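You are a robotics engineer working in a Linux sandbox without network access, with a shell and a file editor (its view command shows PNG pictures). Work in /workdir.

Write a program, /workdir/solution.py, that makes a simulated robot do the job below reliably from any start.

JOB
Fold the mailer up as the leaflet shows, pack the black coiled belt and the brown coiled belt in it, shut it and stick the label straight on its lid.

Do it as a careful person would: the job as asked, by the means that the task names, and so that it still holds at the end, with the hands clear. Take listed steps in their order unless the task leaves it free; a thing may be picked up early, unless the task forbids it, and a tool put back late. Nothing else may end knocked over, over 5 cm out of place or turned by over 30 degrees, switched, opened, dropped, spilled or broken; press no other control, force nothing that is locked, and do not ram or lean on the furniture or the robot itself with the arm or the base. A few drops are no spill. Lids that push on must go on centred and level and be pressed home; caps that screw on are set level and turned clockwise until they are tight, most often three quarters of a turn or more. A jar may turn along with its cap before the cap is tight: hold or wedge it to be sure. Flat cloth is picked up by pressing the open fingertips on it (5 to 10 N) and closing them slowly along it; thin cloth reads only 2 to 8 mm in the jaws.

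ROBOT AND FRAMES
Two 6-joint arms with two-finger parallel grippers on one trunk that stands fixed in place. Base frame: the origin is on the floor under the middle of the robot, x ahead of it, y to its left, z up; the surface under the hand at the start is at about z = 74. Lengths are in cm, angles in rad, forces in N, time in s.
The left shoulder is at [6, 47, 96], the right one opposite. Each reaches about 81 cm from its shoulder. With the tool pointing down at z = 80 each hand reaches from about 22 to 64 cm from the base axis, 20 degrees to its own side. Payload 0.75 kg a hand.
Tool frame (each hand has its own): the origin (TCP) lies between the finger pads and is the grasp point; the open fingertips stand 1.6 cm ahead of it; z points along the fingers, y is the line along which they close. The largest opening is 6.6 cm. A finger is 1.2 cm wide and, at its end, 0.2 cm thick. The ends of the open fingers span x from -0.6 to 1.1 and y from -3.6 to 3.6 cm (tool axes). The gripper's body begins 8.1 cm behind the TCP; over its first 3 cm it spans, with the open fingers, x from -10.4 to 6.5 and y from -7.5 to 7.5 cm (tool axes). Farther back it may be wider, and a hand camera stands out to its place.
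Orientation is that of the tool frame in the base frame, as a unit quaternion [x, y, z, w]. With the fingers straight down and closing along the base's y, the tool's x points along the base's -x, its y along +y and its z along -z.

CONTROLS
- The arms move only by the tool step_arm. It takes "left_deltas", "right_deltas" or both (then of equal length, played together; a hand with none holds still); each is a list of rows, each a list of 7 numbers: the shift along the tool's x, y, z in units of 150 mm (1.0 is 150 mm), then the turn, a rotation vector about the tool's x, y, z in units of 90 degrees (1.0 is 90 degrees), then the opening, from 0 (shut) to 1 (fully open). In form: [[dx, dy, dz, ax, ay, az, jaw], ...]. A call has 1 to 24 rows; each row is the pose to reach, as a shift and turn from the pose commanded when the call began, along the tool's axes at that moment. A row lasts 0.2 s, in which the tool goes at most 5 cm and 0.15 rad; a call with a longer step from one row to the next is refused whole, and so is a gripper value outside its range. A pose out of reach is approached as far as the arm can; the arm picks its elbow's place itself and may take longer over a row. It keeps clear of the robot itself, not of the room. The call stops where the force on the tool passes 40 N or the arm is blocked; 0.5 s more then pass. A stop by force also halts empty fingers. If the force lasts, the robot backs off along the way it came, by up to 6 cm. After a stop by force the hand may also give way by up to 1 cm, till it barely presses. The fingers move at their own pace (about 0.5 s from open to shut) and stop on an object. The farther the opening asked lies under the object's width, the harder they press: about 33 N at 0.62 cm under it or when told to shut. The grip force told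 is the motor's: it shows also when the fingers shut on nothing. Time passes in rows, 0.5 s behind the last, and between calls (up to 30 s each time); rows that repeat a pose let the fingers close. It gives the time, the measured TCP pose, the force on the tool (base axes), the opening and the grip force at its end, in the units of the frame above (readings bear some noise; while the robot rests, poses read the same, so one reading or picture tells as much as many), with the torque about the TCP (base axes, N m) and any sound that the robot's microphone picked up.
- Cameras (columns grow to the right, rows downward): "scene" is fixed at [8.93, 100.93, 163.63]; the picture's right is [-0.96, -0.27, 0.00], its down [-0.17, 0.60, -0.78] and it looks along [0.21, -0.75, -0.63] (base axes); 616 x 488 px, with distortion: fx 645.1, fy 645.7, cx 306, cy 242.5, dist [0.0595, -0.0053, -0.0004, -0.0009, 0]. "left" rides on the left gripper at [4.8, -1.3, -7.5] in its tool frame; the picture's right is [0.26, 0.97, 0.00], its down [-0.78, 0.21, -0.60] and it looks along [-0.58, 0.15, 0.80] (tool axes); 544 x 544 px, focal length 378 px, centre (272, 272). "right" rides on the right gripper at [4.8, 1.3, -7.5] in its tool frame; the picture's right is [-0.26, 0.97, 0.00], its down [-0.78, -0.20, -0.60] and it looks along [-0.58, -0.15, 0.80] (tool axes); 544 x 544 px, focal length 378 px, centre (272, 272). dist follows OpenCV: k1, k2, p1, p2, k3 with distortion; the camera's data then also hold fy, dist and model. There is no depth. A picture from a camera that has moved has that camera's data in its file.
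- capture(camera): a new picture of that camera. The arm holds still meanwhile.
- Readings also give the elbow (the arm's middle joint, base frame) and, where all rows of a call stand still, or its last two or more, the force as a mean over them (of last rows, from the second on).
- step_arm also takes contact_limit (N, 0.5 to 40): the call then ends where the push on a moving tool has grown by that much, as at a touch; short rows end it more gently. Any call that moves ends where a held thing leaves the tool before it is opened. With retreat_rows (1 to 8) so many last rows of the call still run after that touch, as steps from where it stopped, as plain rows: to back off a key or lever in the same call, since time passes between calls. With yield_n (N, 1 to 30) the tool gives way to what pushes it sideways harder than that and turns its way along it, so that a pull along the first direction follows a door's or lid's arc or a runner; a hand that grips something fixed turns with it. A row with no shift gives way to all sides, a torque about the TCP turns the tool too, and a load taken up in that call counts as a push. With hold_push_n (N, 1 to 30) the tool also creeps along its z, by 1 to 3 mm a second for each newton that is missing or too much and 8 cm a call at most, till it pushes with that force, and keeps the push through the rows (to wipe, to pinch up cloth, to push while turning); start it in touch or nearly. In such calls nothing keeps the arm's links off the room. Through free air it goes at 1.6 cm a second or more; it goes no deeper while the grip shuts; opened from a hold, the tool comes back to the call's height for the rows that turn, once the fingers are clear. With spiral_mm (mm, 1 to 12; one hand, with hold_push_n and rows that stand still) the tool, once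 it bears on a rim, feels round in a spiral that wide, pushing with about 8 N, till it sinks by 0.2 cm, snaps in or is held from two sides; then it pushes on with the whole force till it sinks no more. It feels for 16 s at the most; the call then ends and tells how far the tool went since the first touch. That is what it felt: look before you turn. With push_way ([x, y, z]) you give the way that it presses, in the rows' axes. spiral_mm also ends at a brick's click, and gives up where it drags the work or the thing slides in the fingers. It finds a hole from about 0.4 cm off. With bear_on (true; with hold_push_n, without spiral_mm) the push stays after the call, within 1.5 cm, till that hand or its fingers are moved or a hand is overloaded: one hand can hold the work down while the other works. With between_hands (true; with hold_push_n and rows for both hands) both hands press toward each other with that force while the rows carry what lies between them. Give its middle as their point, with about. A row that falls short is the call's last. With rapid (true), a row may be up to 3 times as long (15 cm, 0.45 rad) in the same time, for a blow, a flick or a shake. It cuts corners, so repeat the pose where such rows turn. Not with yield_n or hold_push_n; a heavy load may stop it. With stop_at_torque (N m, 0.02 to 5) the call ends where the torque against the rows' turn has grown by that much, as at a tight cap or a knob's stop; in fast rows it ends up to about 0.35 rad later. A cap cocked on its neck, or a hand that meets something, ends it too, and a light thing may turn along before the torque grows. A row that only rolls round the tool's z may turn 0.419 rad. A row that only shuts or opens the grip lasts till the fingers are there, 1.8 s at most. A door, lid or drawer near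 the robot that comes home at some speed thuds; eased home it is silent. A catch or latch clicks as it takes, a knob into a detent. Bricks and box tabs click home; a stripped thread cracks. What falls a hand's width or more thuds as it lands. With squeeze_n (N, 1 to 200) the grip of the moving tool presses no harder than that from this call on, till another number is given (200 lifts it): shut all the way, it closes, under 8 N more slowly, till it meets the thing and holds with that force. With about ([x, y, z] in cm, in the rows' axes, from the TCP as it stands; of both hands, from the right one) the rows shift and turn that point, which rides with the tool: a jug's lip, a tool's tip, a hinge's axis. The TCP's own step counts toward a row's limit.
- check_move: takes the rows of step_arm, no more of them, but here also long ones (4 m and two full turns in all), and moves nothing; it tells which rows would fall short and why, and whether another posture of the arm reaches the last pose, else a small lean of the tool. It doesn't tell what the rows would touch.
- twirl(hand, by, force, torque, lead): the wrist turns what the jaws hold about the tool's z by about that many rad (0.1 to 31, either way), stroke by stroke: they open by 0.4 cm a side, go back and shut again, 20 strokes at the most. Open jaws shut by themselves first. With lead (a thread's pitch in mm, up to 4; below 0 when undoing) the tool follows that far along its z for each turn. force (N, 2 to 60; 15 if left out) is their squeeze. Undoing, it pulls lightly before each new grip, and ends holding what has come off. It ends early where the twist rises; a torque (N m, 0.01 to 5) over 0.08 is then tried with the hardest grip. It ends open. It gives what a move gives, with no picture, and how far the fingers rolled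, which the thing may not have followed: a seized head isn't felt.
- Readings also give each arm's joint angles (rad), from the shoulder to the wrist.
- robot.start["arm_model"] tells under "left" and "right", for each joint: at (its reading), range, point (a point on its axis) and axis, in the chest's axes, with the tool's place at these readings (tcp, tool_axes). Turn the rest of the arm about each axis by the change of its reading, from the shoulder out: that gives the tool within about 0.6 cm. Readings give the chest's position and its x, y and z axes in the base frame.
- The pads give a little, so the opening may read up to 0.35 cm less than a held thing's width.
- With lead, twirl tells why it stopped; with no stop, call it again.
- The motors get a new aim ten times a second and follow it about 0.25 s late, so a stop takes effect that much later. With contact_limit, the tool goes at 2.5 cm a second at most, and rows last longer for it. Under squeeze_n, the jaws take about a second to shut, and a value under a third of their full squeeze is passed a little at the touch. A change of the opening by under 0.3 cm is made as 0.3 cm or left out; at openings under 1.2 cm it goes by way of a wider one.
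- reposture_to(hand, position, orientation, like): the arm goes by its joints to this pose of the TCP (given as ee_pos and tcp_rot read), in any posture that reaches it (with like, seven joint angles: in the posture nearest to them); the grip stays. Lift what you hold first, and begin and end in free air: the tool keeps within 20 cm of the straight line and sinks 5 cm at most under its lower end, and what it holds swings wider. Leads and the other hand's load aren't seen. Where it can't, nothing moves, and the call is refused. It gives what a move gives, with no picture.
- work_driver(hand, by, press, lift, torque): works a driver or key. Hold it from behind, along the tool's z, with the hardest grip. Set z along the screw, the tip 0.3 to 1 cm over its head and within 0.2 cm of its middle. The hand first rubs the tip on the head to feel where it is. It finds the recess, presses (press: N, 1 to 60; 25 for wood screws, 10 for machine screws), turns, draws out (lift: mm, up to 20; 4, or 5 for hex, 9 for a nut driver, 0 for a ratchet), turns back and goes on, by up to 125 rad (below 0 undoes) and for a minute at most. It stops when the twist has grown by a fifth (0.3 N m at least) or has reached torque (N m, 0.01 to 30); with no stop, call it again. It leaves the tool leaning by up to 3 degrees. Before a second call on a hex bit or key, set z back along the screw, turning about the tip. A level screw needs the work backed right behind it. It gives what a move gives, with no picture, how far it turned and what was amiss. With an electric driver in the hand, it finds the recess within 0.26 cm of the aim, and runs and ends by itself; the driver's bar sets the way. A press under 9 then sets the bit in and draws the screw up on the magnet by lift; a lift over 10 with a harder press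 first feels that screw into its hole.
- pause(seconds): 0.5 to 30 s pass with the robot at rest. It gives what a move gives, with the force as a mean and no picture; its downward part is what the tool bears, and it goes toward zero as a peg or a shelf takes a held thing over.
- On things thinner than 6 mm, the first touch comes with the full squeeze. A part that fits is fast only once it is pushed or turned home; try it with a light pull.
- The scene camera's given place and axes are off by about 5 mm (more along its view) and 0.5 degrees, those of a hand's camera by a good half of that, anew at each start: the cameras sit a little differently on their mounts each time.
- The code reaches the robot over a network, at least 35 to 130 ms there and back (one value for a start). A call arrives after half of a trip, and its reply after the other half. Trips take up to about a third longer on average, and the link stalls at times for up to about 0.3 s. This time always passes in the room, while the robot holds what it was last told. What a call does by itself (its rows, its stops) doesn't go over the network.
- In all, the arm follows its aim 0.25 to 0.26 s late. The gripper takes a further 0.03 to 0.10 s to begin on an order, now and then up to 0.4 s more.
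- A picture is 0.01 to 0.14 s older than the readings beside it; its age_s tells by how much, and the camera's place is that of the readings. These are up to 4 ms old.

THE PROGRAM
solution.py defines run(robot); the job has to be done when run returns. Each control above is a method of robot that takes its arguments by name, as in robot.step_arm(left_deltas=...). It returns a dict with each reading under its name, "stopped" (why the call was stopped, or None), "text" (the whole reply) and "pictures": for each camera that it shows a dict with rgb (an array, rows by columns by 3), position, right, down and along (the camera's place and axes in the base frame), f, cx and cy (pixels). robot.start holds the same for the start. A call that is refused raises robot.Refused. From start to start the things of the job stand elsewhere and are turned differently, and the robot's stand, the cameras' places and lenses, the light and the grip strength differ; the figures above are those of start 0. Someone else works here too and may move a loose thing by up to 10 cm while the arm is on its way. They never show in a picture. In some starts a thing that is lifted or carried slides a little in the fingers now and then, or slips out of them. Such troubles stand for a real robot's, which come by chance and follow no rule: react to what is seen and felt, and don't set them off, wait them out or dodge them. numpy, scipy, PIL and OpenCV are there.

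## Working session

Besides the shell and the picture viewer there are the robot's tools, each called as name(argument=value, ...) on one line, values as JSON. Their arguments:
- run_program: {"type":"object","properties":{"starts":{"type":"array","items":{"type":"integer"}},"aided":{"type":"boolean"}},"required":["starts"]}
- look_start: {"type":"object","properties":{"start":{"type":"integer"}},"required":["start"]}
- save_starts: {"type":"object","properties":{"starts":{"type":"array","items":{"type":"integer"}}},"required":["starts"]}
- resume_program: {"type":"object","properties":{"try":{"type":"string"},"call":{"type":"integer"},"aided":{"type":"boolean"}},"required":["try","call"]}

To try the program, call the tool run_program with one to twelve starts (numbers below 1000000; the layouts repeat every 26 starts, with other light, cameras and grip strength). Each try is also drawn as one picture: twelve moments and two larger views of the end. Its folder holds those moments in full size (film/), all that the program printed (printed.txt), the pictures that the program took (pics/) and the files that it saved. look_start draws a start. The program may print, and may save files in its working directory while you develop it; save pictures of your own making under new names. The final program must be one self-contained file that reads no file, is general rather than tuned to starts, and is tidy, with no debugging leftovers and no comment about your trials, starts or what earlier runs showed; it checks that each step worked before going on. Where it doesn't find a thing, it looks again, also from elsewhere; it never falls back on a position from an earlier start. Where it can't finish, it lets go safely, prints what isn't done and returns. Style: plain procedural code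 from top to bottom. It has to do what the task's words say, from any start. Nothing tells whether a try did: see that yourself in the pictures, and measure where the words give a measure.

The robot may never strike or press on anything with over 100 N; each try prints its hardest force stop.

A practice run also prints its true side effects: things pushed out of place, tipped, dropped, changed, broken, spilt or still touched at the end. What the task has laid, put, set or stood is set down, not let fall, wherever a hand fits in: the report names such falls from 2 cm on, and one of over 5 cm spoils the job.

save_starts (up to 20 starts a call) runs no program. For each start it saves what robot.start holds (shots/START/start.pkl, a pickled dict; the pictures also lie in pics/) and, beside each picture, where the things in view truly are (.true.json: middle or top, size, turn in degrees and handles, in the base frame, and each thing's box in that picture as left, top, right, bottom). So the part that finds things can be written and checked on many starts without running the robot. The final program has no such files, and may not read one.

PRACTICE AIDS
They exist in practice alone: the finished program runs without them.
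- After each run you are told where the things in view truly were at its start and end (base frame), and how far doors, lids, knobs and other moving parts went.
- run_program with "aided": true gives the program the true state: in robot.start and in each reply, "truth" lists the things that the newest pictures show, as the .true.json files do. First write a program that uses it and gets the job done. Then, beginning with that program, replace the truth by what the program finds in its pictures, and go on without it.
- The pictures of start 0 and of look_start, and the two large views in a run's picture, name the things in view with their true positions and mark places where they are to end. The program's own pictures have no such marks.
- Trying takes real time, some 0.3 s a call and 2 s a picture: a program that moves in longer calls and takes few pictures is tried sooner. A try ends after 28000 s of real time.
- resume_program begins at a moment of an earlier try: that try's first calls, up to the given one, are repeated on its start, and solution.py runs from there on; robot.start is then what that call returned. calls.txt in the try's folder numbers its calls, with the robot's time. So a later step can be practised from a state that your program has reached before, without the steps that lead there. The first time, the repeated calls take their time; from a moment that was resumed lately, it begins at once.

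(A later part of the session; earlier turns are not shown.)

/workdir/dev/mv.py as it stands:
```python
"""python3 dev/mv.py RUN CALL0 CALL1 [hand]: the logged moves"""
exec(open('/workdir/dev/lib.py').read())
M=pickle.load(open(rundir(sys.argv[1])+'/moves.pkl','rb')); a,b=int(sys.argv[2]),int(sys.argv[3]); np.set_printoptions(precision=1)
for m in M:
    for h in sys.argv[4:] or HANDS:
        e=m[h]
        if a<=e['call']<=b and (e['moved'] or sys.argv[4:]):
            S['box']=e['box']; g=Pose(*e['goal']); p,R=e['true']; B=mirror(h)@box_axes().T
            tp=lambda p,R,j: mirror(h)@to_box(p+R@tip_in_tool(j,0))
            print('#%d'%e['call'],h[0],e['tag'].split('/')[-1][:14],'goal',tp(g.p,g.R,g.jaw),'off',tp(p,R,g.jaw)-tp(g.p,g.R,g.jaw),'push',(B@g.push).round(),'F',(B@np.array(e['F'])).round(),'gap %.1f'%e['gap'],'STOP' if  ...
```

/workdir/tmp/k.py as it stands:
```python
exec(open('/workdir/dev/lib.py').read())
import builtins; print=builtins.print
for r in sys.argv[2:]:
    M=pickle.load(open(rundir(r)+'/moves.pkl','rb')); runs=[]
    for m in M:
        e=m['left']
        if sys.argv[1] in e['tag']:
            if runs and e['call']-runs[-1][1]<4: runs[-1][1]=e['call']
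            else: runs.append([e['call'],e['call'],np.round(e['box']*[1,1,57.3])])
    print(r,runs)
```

resume_program(try="080_start106", call=427, aided=true)

```text
start 106: the program crashed; ended at 1051 s after 19 calls; force stops 0; side effects: pk box right side is still touched; pk box right inner is still touched; pk box left side is still touched; pk box left inner is still touched; picture: runs/082_start106/film.png
truly, at the start (base frame, cm): mailer middle [25.0, 2.1, 74.1], turned -92.0 degrees; coiled belt middle [50.4, 24.0, 74.9], turned 82.0 degrees; mailer inside top [25.4, 2.1, 74.3], turned -92.0 degrees; coiled belt middle [40.7, 21.7, 74.9], turned 128.0 degrees; label middle [32.5, -27.9, 81.5], turned -67.0 degrees; mailer left back ear middle [33.3, 12.6, 74.1], turned to 0.0 degrees (shut 90.0, open 0.0); mailer left lid wing middle [41.4, 11.4, 74.1], turned to 0.0 degrees (shut 90.0, open 0.0); mailer left inner wall middle [25.6, 20.4, 74.1], turned to -0.0 degrees (shut 90.0, open 0.0); mailer left wall top middle [25.5, 17.2, 74.1], turned to -0.0 degrees (shut 90.0, open 0.0); mailer left outer wall middle [25.4, 13.9, 74.1], turned to -0.0 degrees (shut 90.0, open 0.0); coiled belt middle [38.4, 35.8, 74.9], turned -130.0 degrees; mailer back wall middle [33.1, 1.8, 74.1], turned to -0.0 degrees (shut 90.0, open 0.0); mailer lid middle [41.0, 1.6, 74.1], turned to -0.0 degrees (shut 90.0, open 0.0); mailer right outer wall middle [24.6, -9.7, 74.1], turned to -0.0 degrees (shut 90.0, open 0.0); mailer right wall top middle [24.5, -13.0, 74.1], turned to -0.0 degrees (shut 90.0, open 0.0); mailer right back ear middle [32.6, -8.9, 74.1], turned to 0.0 degrees (shut 90.0, open 0.0)
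truly, at the end (base frame, cm): mailer middle [44.3, 4.9, 74.1], turned -74.0 degrees; coiled belt middle [55.2, 37.6, 74.9], turned 82.0 degrees; mailer inside top [44.7, 5.0, 74.3], turned -74.0 degrees; coiled belt middle [29.1, 32.1, 74.9], turned 129.0 degrees; label middle [32.5, -27.9, 81.5], turned -67.0 degrees; mailer right wall top middle [46.7, -3.3, 80.1], turned to 89.5 degrees (shut 90.0, open 0.0); mailer left wall top middle [41.9, 13.1, 80.0], turned to 94.9 degrees (shut 90.0, open 0.0); mailer right inner wall middle [45.9, -0.5, 78.9], turned to 25.8 degrees (shut 90.0, open 0.0); mailer left front ear middle [39.1, 12.3, 77.0], turned to 89.4 degrees (shut 90.0, open 0.0); mailer left inner wall middle [42.0, 12.8, 77.1], turned to 85.6 degrees (shut 90.0, open 0.0); mailer left outer wall middle [41.8, 13.4, 77.1], turned to 89.6 degrees (shut 90.0, open 0.0); mailer right outer wall middle [46.8, -3.6, 77.1], turned to 88.9 degrees (shut 90.0, open 0.0); mailer right back ear middle [49.5, -2.4, 77.0], turned to 90.7 degrees (shut 90.0, open 0.0); mailer front wall middle [39.3, 3.5, 77.1], turned to 89.2 degrees (shut 90.0, open 0.0); mailer left lid wing middle [46.6, 15.8, 85.1], turned to 1.4 degrees (shut 90.0, open 0.0); mailer back wall middle [49.3, 6.4, 77.1], turned to 89.1 degrees (shut 90.0, open 0.0)
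truly, parts that move: mailer left back ear turns from 90 (shut) to 0 (open) degrees: 0 at the start, -67.2 to 147.5 on the way, 89.4 at the end; mailer left lid wing turns from 90 (shut) to 0 (open) degrees: 0 at the start, 0 to 6.2 on the way, 1.4 at the end; mailer left inner wall turns from 90 (shut) to 0 (open) degrees: -0 at the start, -0 to 110.4 on the way, 85.6 at the end; mailer left wall top turns from 90 (shut) to 0 (open) degrees: -0 at the start, -1 to 95.8 on the way, 94.9 at the end; mailer left outer wall turns from 90 (shut) to 0 (open) degrees: -0 at the start, -1.4 to 90.5 on the way, 89.6 at the end; mailer back wall turns from 90 (shut) to 0 (open) degrees: -0 at the start, -0 to 143.6 on the way, 89.1 at the end; mailer lid turns from 90 (shut) to 0 (open) degrees: -0 at the start, -0.1 to 6.1 on the way, 0.2 at the end; mailer right outer wall turns from 90 (shut) to 0 (open) degrees: -0 at the start, -12.3 to 90.5 on the way, 88.9 at the end
 t=1034 #431 | lt=90 ro=54 
    peek [70, 60, 18] rfe=88 rbe=90 ro=70 rt=62 ri=16 F [-8.68  5.22  0.6 ] gap 6.55 off [ 0.02 -0.07  0.08]
    [-0.98  8.14  7.94] (array([44.3 ,  4.9 ,  0.28]), 0)
    peek [92, 65, 22] rfe=88 rbe=90 ro=80 rt=74 ri=19 F [-7.81  4.43  1.5 ] gap 6.55 off [0.   0.24 0.28]
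    [-0.99  4.96  6.89] (array([44.3 ,  4.9 ,  0.28]), 0)
    peek [91, 86, 22] rfe=88 rbe=90 ro=78 rt=86 ri=23 F [ 1.48 -0.39  3.  ] gap 6.57 off [0.05 0.09 0.43]
    [-0.92  4.63  5.57] (array([44.3 ,  4.9 ,  0.28]), 0)
    peek [91, 86, 40] front=89 rfe=89 rbe=91 ro=89 rt=90 ri=26 F [-3.99  3.18  2.1 ] gap 4.39 off [ 0.21 -0.05  0.55]
    [-0.77  4.74  4.48] (array([44.3 ,  4.9 ,  0.28]), 0)

Traceback (most recent call last):
  File "solution.py", line 2419, in run
    roll2('right')
    ~~~~~^^^^^^^^^
  File "solution.py", line 2414, in roll2
    bend(h, [f], rolling, step=1); peek(str(list(f.values())), h); print('   ', tip(h, 1), truth_of(LOG[-1:])[1:3]); look(OTHER[h])
    ~~~~^^^^^^^^^^^^^^^^^^^^^^^^^
  File "solution.py", line 1435, in bend
    way, last = way + [pose_for(stage) for stage in stages], stages[-1]
                       ~~~~~~~~^^^^^^^
  File "solution.py", line 2407, in rolling
    facing = fold['outer'] + fold['top'] + fold['inner']
                             ~~~~^^^^^^^
KeyError: 'top'
```

```bash
cd /workdir && export OMP_NUM_THREADS=1 OPENBLAS_NUM_THREADS=1; sed -n 1,48p runs/080_start119/out.txt | cut -c1-130; grep -h squeezed runs/080_*/out.txt | awk '{$1="";$2="";print}' | tr '\n' ';'; python3 tmp/k.py roll_side 080_start119 080_start125 080_start117
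```

```text
    calibrate/calibrate calibrated 0.48
  >> pick_up_back_wall ('left',) [33.9  6.5  3.4] 0.06
    raise_back_wall/drag drag ([3, 18], np.float64(0.1)) ([-3, 18], np.float64(0.1))
raise_back_wall t=170 #80 moved [-0.1  0.2  1. ] |  
    pick_up_back_wall/pry pry 0.15 45.0 0.03
  >> crease_back_wall ('left',) [ 43.8  13.7 -11.6] 0.01
raise_back_wall t=235 #110 moved [ 1.6 -2.  11. ] | lbe=7 
  >> crease_back_wall ('left',) [ 43.4  12.7 -12.6] 0.0
raise_back_wall t=256 #117 moved [ 1.8 -1.1 11. ] | lbe=-3 
raise_back_wall t=282 #125 moved [ 2.3 -1.5 11. ] | lbe=15 
  >> pry_front_wall ('left',) [38.5 13.1 -2.6] 0.02
    stand_front_wall/drag drag ([-3, 18], np.float64(0.1)) ([-3, 18], np.float64(0.1))
stand_front_wall t=338 #146 moved [ 2.6 -0.7  4. ] | back=51 
    pry_front_wall/pry pry -0.22 44.0 -1.57
stand_front_wall t=368 #163 moved [0.1 0.  0. ] | front=6 
Trying to stand the front wall up: pry front wall did not work
back_off t=388 #172 moved [0. 0. 0.] |  
    pry_front_wall/pry pry -0.29 55.0 -0.72
stand_front_wall t=422 #191 moved [ 0.1 -0.2 -1. ] | front=28 
stand_front_wall t=460 #204 moved [ 0.2  0.  -1. ] | front=91 lfe=-27 rfe=-27 
  >> overfold_back_wall ('left',) [51.5  6.2 11.5] 0.35
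    stand_back_wall/drag drag ([-3, 18], np.float64(0.1)) ([0, 18], np.float64(0.8))
stand_back_wall t=524 #228 moved [-0.8  1.2 -1. ] |  
stand_back_wall t=580 #245 moved [-0.3  0.   0. ] |  
  >> fold_ears ('left',) [47.4  9.4 -1.6] 0.0
    build_side/drag drag ([-3, 18], np.float64(0.1)) ([0, 12], np.float64(0.6))
build_side t=631 #267 moved [ 0.6 -0.9  2. ] | back=80 lbe=-18 
  ** fold_ears/fold_ear t=663 stopped in row 2 (left hand) : the force on the tool passed its limit at 40 N (the readings are from
Trying to lock the left wall: stopped in row 2 (left hand): the force on the tool passed its limit at 40 N (the readings are from 
back_off t=686 #289 moved [-0.1 -0.3  0. ] | back=68 lfe=-21 
  >> fold_ears ('left',) [43.9  9.2 -3.5] 0.0
    build_side/drag drag ([-3, 18], np.float64(0.1)) ([0, 12], np.float64(0.2))
build_side t=732 #310 moved [ 1.7 -0.5 -1. ] |  
build_side t=768 #324 moved [-0.1 -0.1  0. ] | front=79 lfe=84 
  >> right_back_wall ('left',) [43.5  9.6 -0.5] 0.0
    build_side/drag drag ([-3, 18], np.float64(0.1)) ([-3, 18], np.float64(0.1))
build_side t=818 #346 moved [ 1.9 -0.9 -4. ] |  
  >> right_back_wall ('left',) [43.4  8.7 -0.5] 0.0
    build_side/drag drag ([-3, 18], np.float64(0.1)) ([-3, 18], np.float64(0.1))
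build_side t=863 #367 moved [ 1.2 -0.3 -3. ] |  
  >> right_back_wall ('left',) [42.6 10.4  0.5] 0.0
    build_side/drag drag ([-3, 18], np.float64(0.1)) ([-3, 18], np.float64(0.1))
build_side t=911 #388 moved [ 1.5 -0.7 -3. ] |  
build_side t=946 #402 moved [-0.2 -0.2  1. ] |  
    lift_side_wall/pry pry 0.13 50.0 0.09
build_side t=994 #424 moved [ 0.1 -0.2 -1. ] |  
    build_side/roll_side_wall squeezed 0.84 [-0.96  8.66  2.93]
build_side t=1026 #438 moved [0. 0. 0.] | lt=44 
  0.84 [-0.96 8.45 2.64];  0.5 [0.14 7.97 5.89];  1.39 [-0.05 7.75 6. ];  1.34 [0.36 7.84 5.93];  1.47 [0.03 7.86 5.88];  1.5 [-0.89 8.33 2.7 ];  0.81 [-0.92 8.6 1.8 ];  0.2 [-1.22 7.97 2.67];  0.2 [-1.14 7.89 2.67];  0.2 [-1.15 7.91 2.61];  0.2 [-1.08 8.02 2.65];  1.65 [-0.85 8.21 2.81];  0.84 [-0.87 8.52 2.4 ];  0.21 [-1.1 8.42 2.27];  0.81 [-0.86 8.44 2.61];  1.82 [-0.77 7.91 2.98];  0.84 [-0.95 8.42 2.31];  0.84 [-0.96 8.66 2.93];  0.85 [-1.12 8.42 2.67];  0.84 [-1.14 8.33 2.72];  1.62 [-0.82 8.25 2.64];  0.82 [-0.84 8.63 1.9 ];  1.7 [-0.96 7.96 2.97];  0.82 [-1. 8.41 2.35];  0.83 [-1.1 8.4 2.25];  0.86 [-0.94 8.36 2.47];  1.85 [-0.91 7.99 2.91];  1.77 [-0.84 8.03 2.55];  0.86 [-0.83 8.42 1.94];  1.84 [-0.86 8.02 2.61];  1.65 [-0.87 8.13 2.18];  0.84 [-0.83 8.48 1.77];  1.78 [-1.04 8.05 2.97];  1.51 [-0.95 8.15 2.59];  0.84 [-0.84 8.41 2.14];080_start119 [[425, 433, array([44.,  9., -3.])], [452, 455, array([44.,  9., -3.])], [470, 473, array([44.,  9., -4.])]]
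080_start125 [[433, 441, array([37., 10.,  2.])], [460, 463, array([37., 10.,  2.])], [478, 486, array([37.,  9.,  2.])], [560, 570, array([34., 14., -5.])]]
080_start117 [[295, 303, array([42.,  2., -5.])], [361, 370, array([42.,  3., -4.])]]
```

```bash
cd /workdir && export OMP_NUM_THREADS=1 OPENBLAS_NUM_THREADS=1; for f in runs/079_*/out.txt runs/080_*/out.txt; do grep -A1 ">> crease_back" $f | grep -o "moved.*" | cut -c7-40| tr '\n' ' '; echo -n "/ "; done; echo; for f in runs/080_*/out.txt; do grep -A1 "/drag drag" $f | grep -o "moved[^|]*" | cut -c7-40| tr '\n' ' '; echo; done; python3 dev/mv.py 080_start119 325 343 | grep -v travel; python3 dev/mv.py 080_start119 268 281
```

```text
/ / / [-1.2  0.  -8. ] | back=72 lbe=24  / [-0.9 -1.3 -2.9] | back=72  / / / / [-1.1  0.4 -9. ] | back=71 lbe=26  / [ 0.4 -1.1  1. ] |   / [ 0.1 -1.2  1. ] |   / / [-0.4 -0.7 -3. ] | back=72 lbe=21  / [-0.1 -0.7 -1. ] |   / [-1. -1. -5.] | back=71  / [-0.3 -0.9 -1. ] |   / [ 1.6 -2.  11. ] | lbe=7  [ 1.8 -1.1 11. ] | lbe=-3  / [-0.2 -0.6 -1. ] |   / [ 0.2 -1.7  2. ] |   / [ 1.7 -2.4 16. ] | lbe=2  / [-0.9 -0.2 -5. ] | back=72 lbe=22  / / 
[ 0.5  2.4 -6.1]  [ 0.9 -1.9  3. ]  [ 0.9 -0.8 -1. ]  [ 0.1 -0.2  2. ]  [ 0.9  0.5 -1. ]  
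[ 0.   1.8 -4.1]  [ 0.5  0.4 -5. ]  [ 0.4 -0.6 -2. ]  
[ 0.4  0.9 -6.1]  [-0.2  0.2 -2. ]  [ 0.5 -0.5 -2. ]  [-0.1  0.  -1. ]  [0. 0. 0.]  [0. 0. 0.]  [0. 0. 0.]  [0. 0. 0.]  [0. 0. 0.]  [0. 0. 0.]  [0. 0. 0.]  [0. 0. 0.]  [0. 0. 0.]  
[-0.2  1.2 -5.1]  [ 0.5  0.5 -2. ]  [ 1.7 -0.8 -4. ]  [ 0.9 -0.8 -1. ]  
[-0.1  0.2  1. ]  [ 2.6 -0.7  4. ]  [-0.8  1.2 -1. ]  [ 0.6 -0.9  2. ]  [ 1.7 -0.5 -1. ]  [ 1.9 -0.9 -4. ]  [ 1.2 -0.3 -3. ]  [ 1.5 -0.7 -3. ]  
[ 1.7 -0.2 -7.1]  [ 0.4 -0.1 -3. ]  [ 0.3 -0.1 -1. ]  
[ 0.2  1.2 -2.1]  [ 0.3  0.3 -0. ]  [ 0.9  0.3 -1. ]  [ 0.5 -0.7  0. ]  
[ -0.1   1.1 -13.1]  [ 0.2  0.2 -3. ]  [ 4.6  0.7 12. ]  [ 0.7  0.1 -2.1]  [ 4.2  1.8 12. ]  [1.7 0.2 3. ]  
[ 0.6 -0.4 -2. ]  

#326 r lift_off goal [-0.7  6.9  3.4] off [-0.3  0.  -0. ] push [0. 0. 0.] F [ 4. -5. -4.] gap 0.0 
#330 l touch_down goal [-3.  18.   1.5] off [-0.2 -0.   0.5] push [0. 0. 0.] F [-0.  1.  2.] gap 0.0 
#331 l touch_down goal [-3. 18. -0.] off [-0.2 -0.   0.5] push [0. 0. 0.] F [-1. -1.  2.] gap 0.0 
#332 l hold goal [-3.  18.   0.5] off [-0.7  0.3 -0.3] push [  0.   0. -10.] F [ 1. -0.  5.] gap 0.0 
#334 r touch_down goal [-3.  18.   1.6] off [-0.1 -0.   0.3] push [0. 0. 0.] F [ 1. -1.  2.] gap 0.0 
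#335 r touch_down goal [-3. 18.  0.] off [-0.1  0.   0.3] push [0. 0. 0.] F [-1.  2.  5.] gap 0.0 
#336 r hold goal [-3.  18.   0.3] off [-0.1  0.1 -0. ] push [  0.   0. -10.] F [-0.  1. 11.] gap 0.0 
#337 l carry goal [-3.  18.   0.5] off [-0.6  0.5 -0.4] push [  0.   0. -10.] F [ 5. -3. -4.] gap 0.0 
#337 r carry goal [-3.  18.   0.3] off [ 0.6  0.8 -0. ] push [  0.   0. -10.] F [ 7. -6.  4.] gap 0.0 
#338 l drag goal [-3.  18.   0.5] off [ 0.  -0.1  0.3] push [ 0.  0. -1.] F [-1.  0. -5.] gap 0.0 
#338 r drag goal [-3.  18.   0.3] off [-0.  -0.1  0.2] push [ 0.  0. -1.] F [ 0. -0. -4.] gap 0.0 
#339 l lift_off goal [-3.  18.   4.5] off [-0.   0.1  0.3] push [0. 0. 0.] F [ 0.  0. -3.] gap 0.0 
#340 r lift_off goal [-3.  18.   4.3] off [-0.1 -0.1  0.2] push [0. 0. 0.] F [ 1.  1. -3.] gap 0.0 
#268 r travel goal [-0.8  7.   3.5] off [-0.2 -0.2  0.1] push [0. 0. 0.] F [-5.  5.  3.] gap 0.0 
#269 r touch_down goal [-0.8  7.   1.7] off [-0.1 -0.3  0.3] push [0. 0. 0.] F [-5.  5.  3.] gap 0.0 
#270 r touch_down goal [-0.8  7.   0.1] off [-0.1 -0.3  0.3] push [0. 0. 0.] F [-5.  4.  4.] gap 0.0 
#271 r hold goal [-0.8  7.   0.4] off [-0.1 -0.2 -0.1] push [  0.   0. -26.] F [ 7. -7. 21.] gap 0.0 
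#272 l travel goal [ 7.8 14.7  4.1] off [-0.1 -0.1 -0. ] push [0. 0. 0.] F [-6.  2.  2.] gap 0.0 
#273 l fold_ear goal [ 8.  11.   0.8] off [0.3 0.3 0. ] push [0. 0. 0.] F [-6.  2.  4.] gap 0.0 
#274 l fold_ear goal [3.7 5.6 2.8] off [ 0.1  0.2 -0.1] push [0. 0. 0.] F [-5.  3.  3.] gap 0.0 
#276 l fold_ear goal [ 2.5 10.2  2.6] off [ 0.2  0.3 -0. ] push [0. 0. 0.] F [-6.  0.  2.] gap 0.0 
#277 l let_go goal [ 2.1 13.9  5.9] off [ 0.1  0.3 -0.3] push [0. 0. 0.] F [ 5. -1. -5.] gap 0.0 
#278 l travel goal [-8.5 14.2  4.6] off [ 0.4  0.3 -0.1] push [0. 0. 0.] F [-3.  1.  2.] gap 0.0 
#279 l fold_ear goal [-8.  12.9  2.5] off [0. 0. 0.] push [0. 0. 0.] F [ 3. -1. -4.] gap 0.0 STOP
#280 r fold_ear goal [-0.8  7.   0.4] off [-0.2 -0.  -0.1] push [  0.   0. -26.] F [ 4. -7. 22.] gap 0.0 
#281 l back_off goal [-8.2 16.6  5.8] off [-0.1 -0.   0.3] push [0. 0. 0.] F [ 5. -1. -4.] gap 0.0 
```

```bash
cd /workdir && export OMP_NUM_THREADS=1 OPENBLAS_NUM_THREADS=1; sed -n 1,70p runs/080_start125/out.txt | cut -c1-120 | grep -v "drag drag"; python3 dev/mv.py 080_start125 433 441 left;  python3 dev/mv.py 080_start125 460 463 left; python3 dev/mv.py 080_start119 425 433 left
```

```text
    calibrate/calibrate calibrated 0.48
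  ** move_belt/travel t=98 stopped in row 1 (left hand) : the held thing left the tool; the commanded pose is now the me
Trying to put the black belt aside: a belt has slipped from the fingers
clear_belts_away/back_off t=117 #64 moved [0. 0. 0.] |  
  >> pick_up_back_wall ('left',) [26.2  5.1 -1. ] 0.0
raise_back_wall t=214 #109 moved [ -0.1   1.1 -13.1] |  
  >> pick_up_back_wall ('left',) [26.1  8.2  2. ] 0.0
raise_back_wall t=271 #132 moved [ 0.2  0.2 -3. ] |  
    pick_up_back_wall/pry pry -0.15 45.0 -0.89
  >> crease_back_wall ('left',) [ 44.3  16.4 -17.1] 0.0
raise_back_wall t=341 #164 moved [ 1.7 -2.4 16. ] | lbe=2 
raise_back_wall t=366 #172 moved [ 0.  -0.4  1. ] | lbe=24 
  >> pry_front_wall ('left',) [ 39.    9.6 -12.1] 0.0
stand_front_wall t=431 #196 moved [ 4.6  0.7 12. ] | back=50 
    pry_front_wall/pry pry -0.23 33.0 -2.04
stand_front_wall t=460 #212 moved [ 0.1 -0.1 -1. ] | front=0 
Trying to stand the front wall up: pry front wall did not work
back_off t=482 #221 moved [0. 0. 0.] |  
    pry_front_wall/pry pry -0.4 44.0 -1.82
stand_front_wall t=511 #238 moved [ 0.4  0.1 -1. ] | front=2 
Trying to stand the front wall up: pry front wall did not work
back_off t=532 #247 moved [0. 0. 0.] |  
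    pry_front_wall/pry pry -0.16 66.0 -0.46
stand_front_wall t=564 #266 moved [ 0.  -0.2 -1. ] |  
stand_front_wall t=601 #279 moved [ 0.1 -0.1  0. ] | front=93 rfe=-35 
  >> overfold_back_wall ('left',) [43.2 14.  17. ] 0.78
stand_back_wall t=659 #301 moved [ 0.7  0.1 -2.1] | lfe=-35 
  >> overfold_back_wall ('left',) stay 0.91
stand_back_wall t=716 #318 moved [-0.6 -0.2  1. ] |  
  >> fold_ears ('left',) [37.3  9.9  3.9] 0.0
build_side t=771 #340 moved [ 4.2  1.8 12. ] | back=79 lbe=-17 
build_side t=837 #362 moved [ 0.7 -0.2 -4. ] | front=79 back=72 lfe=94 
build_side t=869 #374 moved [0.1 0.  0. ] | front=93 
build_side t=888 #384 moved [0. 0. 0.] |  
  >> press_side_wall ('left',) [35.3  9.5 -0.1] 0.01
build_side t=944 #406 moved [1.7 0.2 3. ] | back=78 
    lift_side_wall/pry pry 0.01 50.0 0.2
build_side t=998 #432 moved [ 0.2 -0.1 -1. ] | lt=41 li=11 
    build_side/roll_side_wall squeezed 0.83 [-1.1   8.4   2.25]
build_side t=1034 #446 moved [0. 0. 0.] | lfe=89 lt=43 li=64 
Trying to lock the left wall: roll side wall did not work
back_off t=1054 #455 moved [0. 0. 0.] | lo=52 
  ** build_side/roll_side_wall t=1074 stopped in row 21 (left hand) : the force on the tool passed its limit at 42 N (th
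Trying to lock the left wall: stopped in row 21 (left hand): the force on the tool passed its limit at 42 N (the reading
back_off t=1100 #473 moved [ 0.1 -0.3  0. ] | lfe=92 lo=51 lt=70 li=2 
    build_side/roll_side_wall squeezed 0.86 [-0.94  8.36  2.47]
  ** build_side/roll_side_wall t=1127 heard : click
build_side t=1142 #491 moved [-0.1 -0.1  0. ] | back=88 lfe=89 lt=85 li=94 
build_side/take_over t=1171 #502 moved [ 0.1 -0.1  0. ] | lbe=89 lt=95 li=86  tilt 1
  >> fold_ears ('right',) [33.3 15.1 10. ] 0.17
build_side t=1195 #510 moved [ 0.3  0.  -0. ] |   tilt 1
build_side t=1248 #527 moved [0.1 0.4 2. ] | rfe=84 
  >> press_side_wall ('right',) [34.7 13.5 -4.1] 0.92
build_side t=1271 #535 moved [-0.2  0.   0. ] |  
  >> press_side_wall ('right',) stay 0.95
    lift_side_wall/pry pry -0.12 50.0 -0.46
build_side t=1327 #559 moved [-0.1  0.  -1. ] | ri=7 
    build_side/roll_side_wall squeezed 1.85 [-0.91  7.99  2.91]
    build_side/roll_side_wall squeezed 1.77 [-0.84  8.03  2.55]
    build_side/roll_side_wall squeezed 0.86 [-0.83  8.42  1.94]
  ** build_side/roll_side_wall t=1350 heard : click
build_side t=1363 #575 moved [-0.2  0.   0. ] | rfe=89 rt=82 ri=97 
  >> fold_tuck_flap ('right',) [37.2 12.5 11. ] 0.0
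fold_lid_flaps t=1386 #583 moved [ 0.1  0.  -1. ] |  
#433 l travel goal [-1.4 19.  13.9] off [-0.1  0.1 -0.1] push [0. 0. 0.] F [ 6. -3. -1.] gap 6.6 
#434 l travel goal [-1.  18.9  6.9] off [-0.   0.2 -0.2] push [0. 0. 0.] F [ 1. -1.  2.] gap 6.6 
#435 l roll_side_wall goal [-1.   7.6  2.8] off [ 0.1 -0.1 -0. ] push [0. 0. 0.] F [ 2. -3.  4.] gap 3.3 
#436 l roll_side_wall goal [-1.   8.   2.5] off [-0.  -0.2  0. ] push [0. 0. 0.] F [ 1. -3.  4.] gap 2.3 
#437 l roll_side_wall goal [-1.   8.5  2.5] off [-0.1 -0.1 -0.2] push [0. 0. 0.] F [ 5. -6. -6.] gap 0.8 
#438 l roll_side_wall goal [-1.   8.5  2.5] off [-0.1 -0.1 -0.2] push [0. 0. 0.] F [ 5. -7. -6.] gap 0.9 
#439 l roll_side_wall goal [-1.   8.5  1.7] off [-0.3 -0.1 -0.3] push [  0.   0. -10.] F [ 0. -3. 10.] gap 0.9 
#440 l roll_side_wall goal [-1.   8.5  2.3] off [-0.1 -0.  -0.3] push [0. 0. 0.] F [-1. -0. -4.] gap 2.6 
#441 l let_go goal [-2.   8.5  9.2] off [ 0.1  0.3 -0.4] push [0. 0. 0.] F [ 0.  0. -5.] gap 2.6 
#460 l travel goal [-1.9 16.8 13.7] off [-0.1  0.1 -0.2] push [0. 0. 0.] F [ 4. -3. -1.] gap 6.6 
#461 l travel goal [-1.  16.2  6.3] off [-0.1  0.1 -0. ] push [0. 0. 0.] F [ 1. -2.  3.] gap 6.6 
#462 l roll_side_wall goal [-0.6  8.3  5.4] off [0. 0. 0.] push [0. 0. 0.] F [-2.  2.  7.] gap 4.4 STOP
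#463 l roll_side_wall goal [-0.6  8.3  5.4] off [0. 0. 0.] push [0. 0. 0.] F [-1.  1.  3.] gap 4.7 
#425 l travel goal [-1.2 18.2  8.5] off [-0.3  0.1  0.4] push [0. 0. 0.] F [ 4. -2. -1.] gap 6.6 
#426 l travel goal [-1.  17.8  6.8] off [-0.2  0.1  0.4] push [0. 0. 0.] F [ 4. -4. -1.] gap 6.6 
#427 l roll_side_wall goal [-1.   7.8  2.6] off [0.2 0.  0.6] push [0. 0. 0.] F [ 2. -2.  4.] gap 2.9 
#428 l roll_side_wall goal [-1.   8.   2.5] off [0.1 0.1 0.5] push [0. 0. 0.] F [ 1. -2.  4.] gap 2.3 
#429 l roll_side_wall goal [-1.   8.5  2.5] off [0.  0.2 0.4] push [0. 0. 0.] F [ 5. -6. -5.] gap 0.8 
#430 l roll_side_wall goal [-1.   8.5  2.5] off [0.  0.2 0.4] push [0. 0. 0.] F [ 6. -5. -6.] gap 0.9 
#431 l roll_side_wall goal [-1.   8.5  1.7] off [-0.1  0.2  0.5] push [  0.   0. -10.] F [ 1. -2. 13.] gap 0.9 
#432 l roll_side_wall goal [-1.   8.5  2.3] off [-0.1  0.   0.4] push [0. 0. 0.] F [ 0. -1. -4.] gap 2.7 
#433 l let_go goal [-2.   8.5  9.2] off [-0.1  0.2  0.3] push [0. 0. 0.] F [ 1. -1. -4.] gap 2.6 
```

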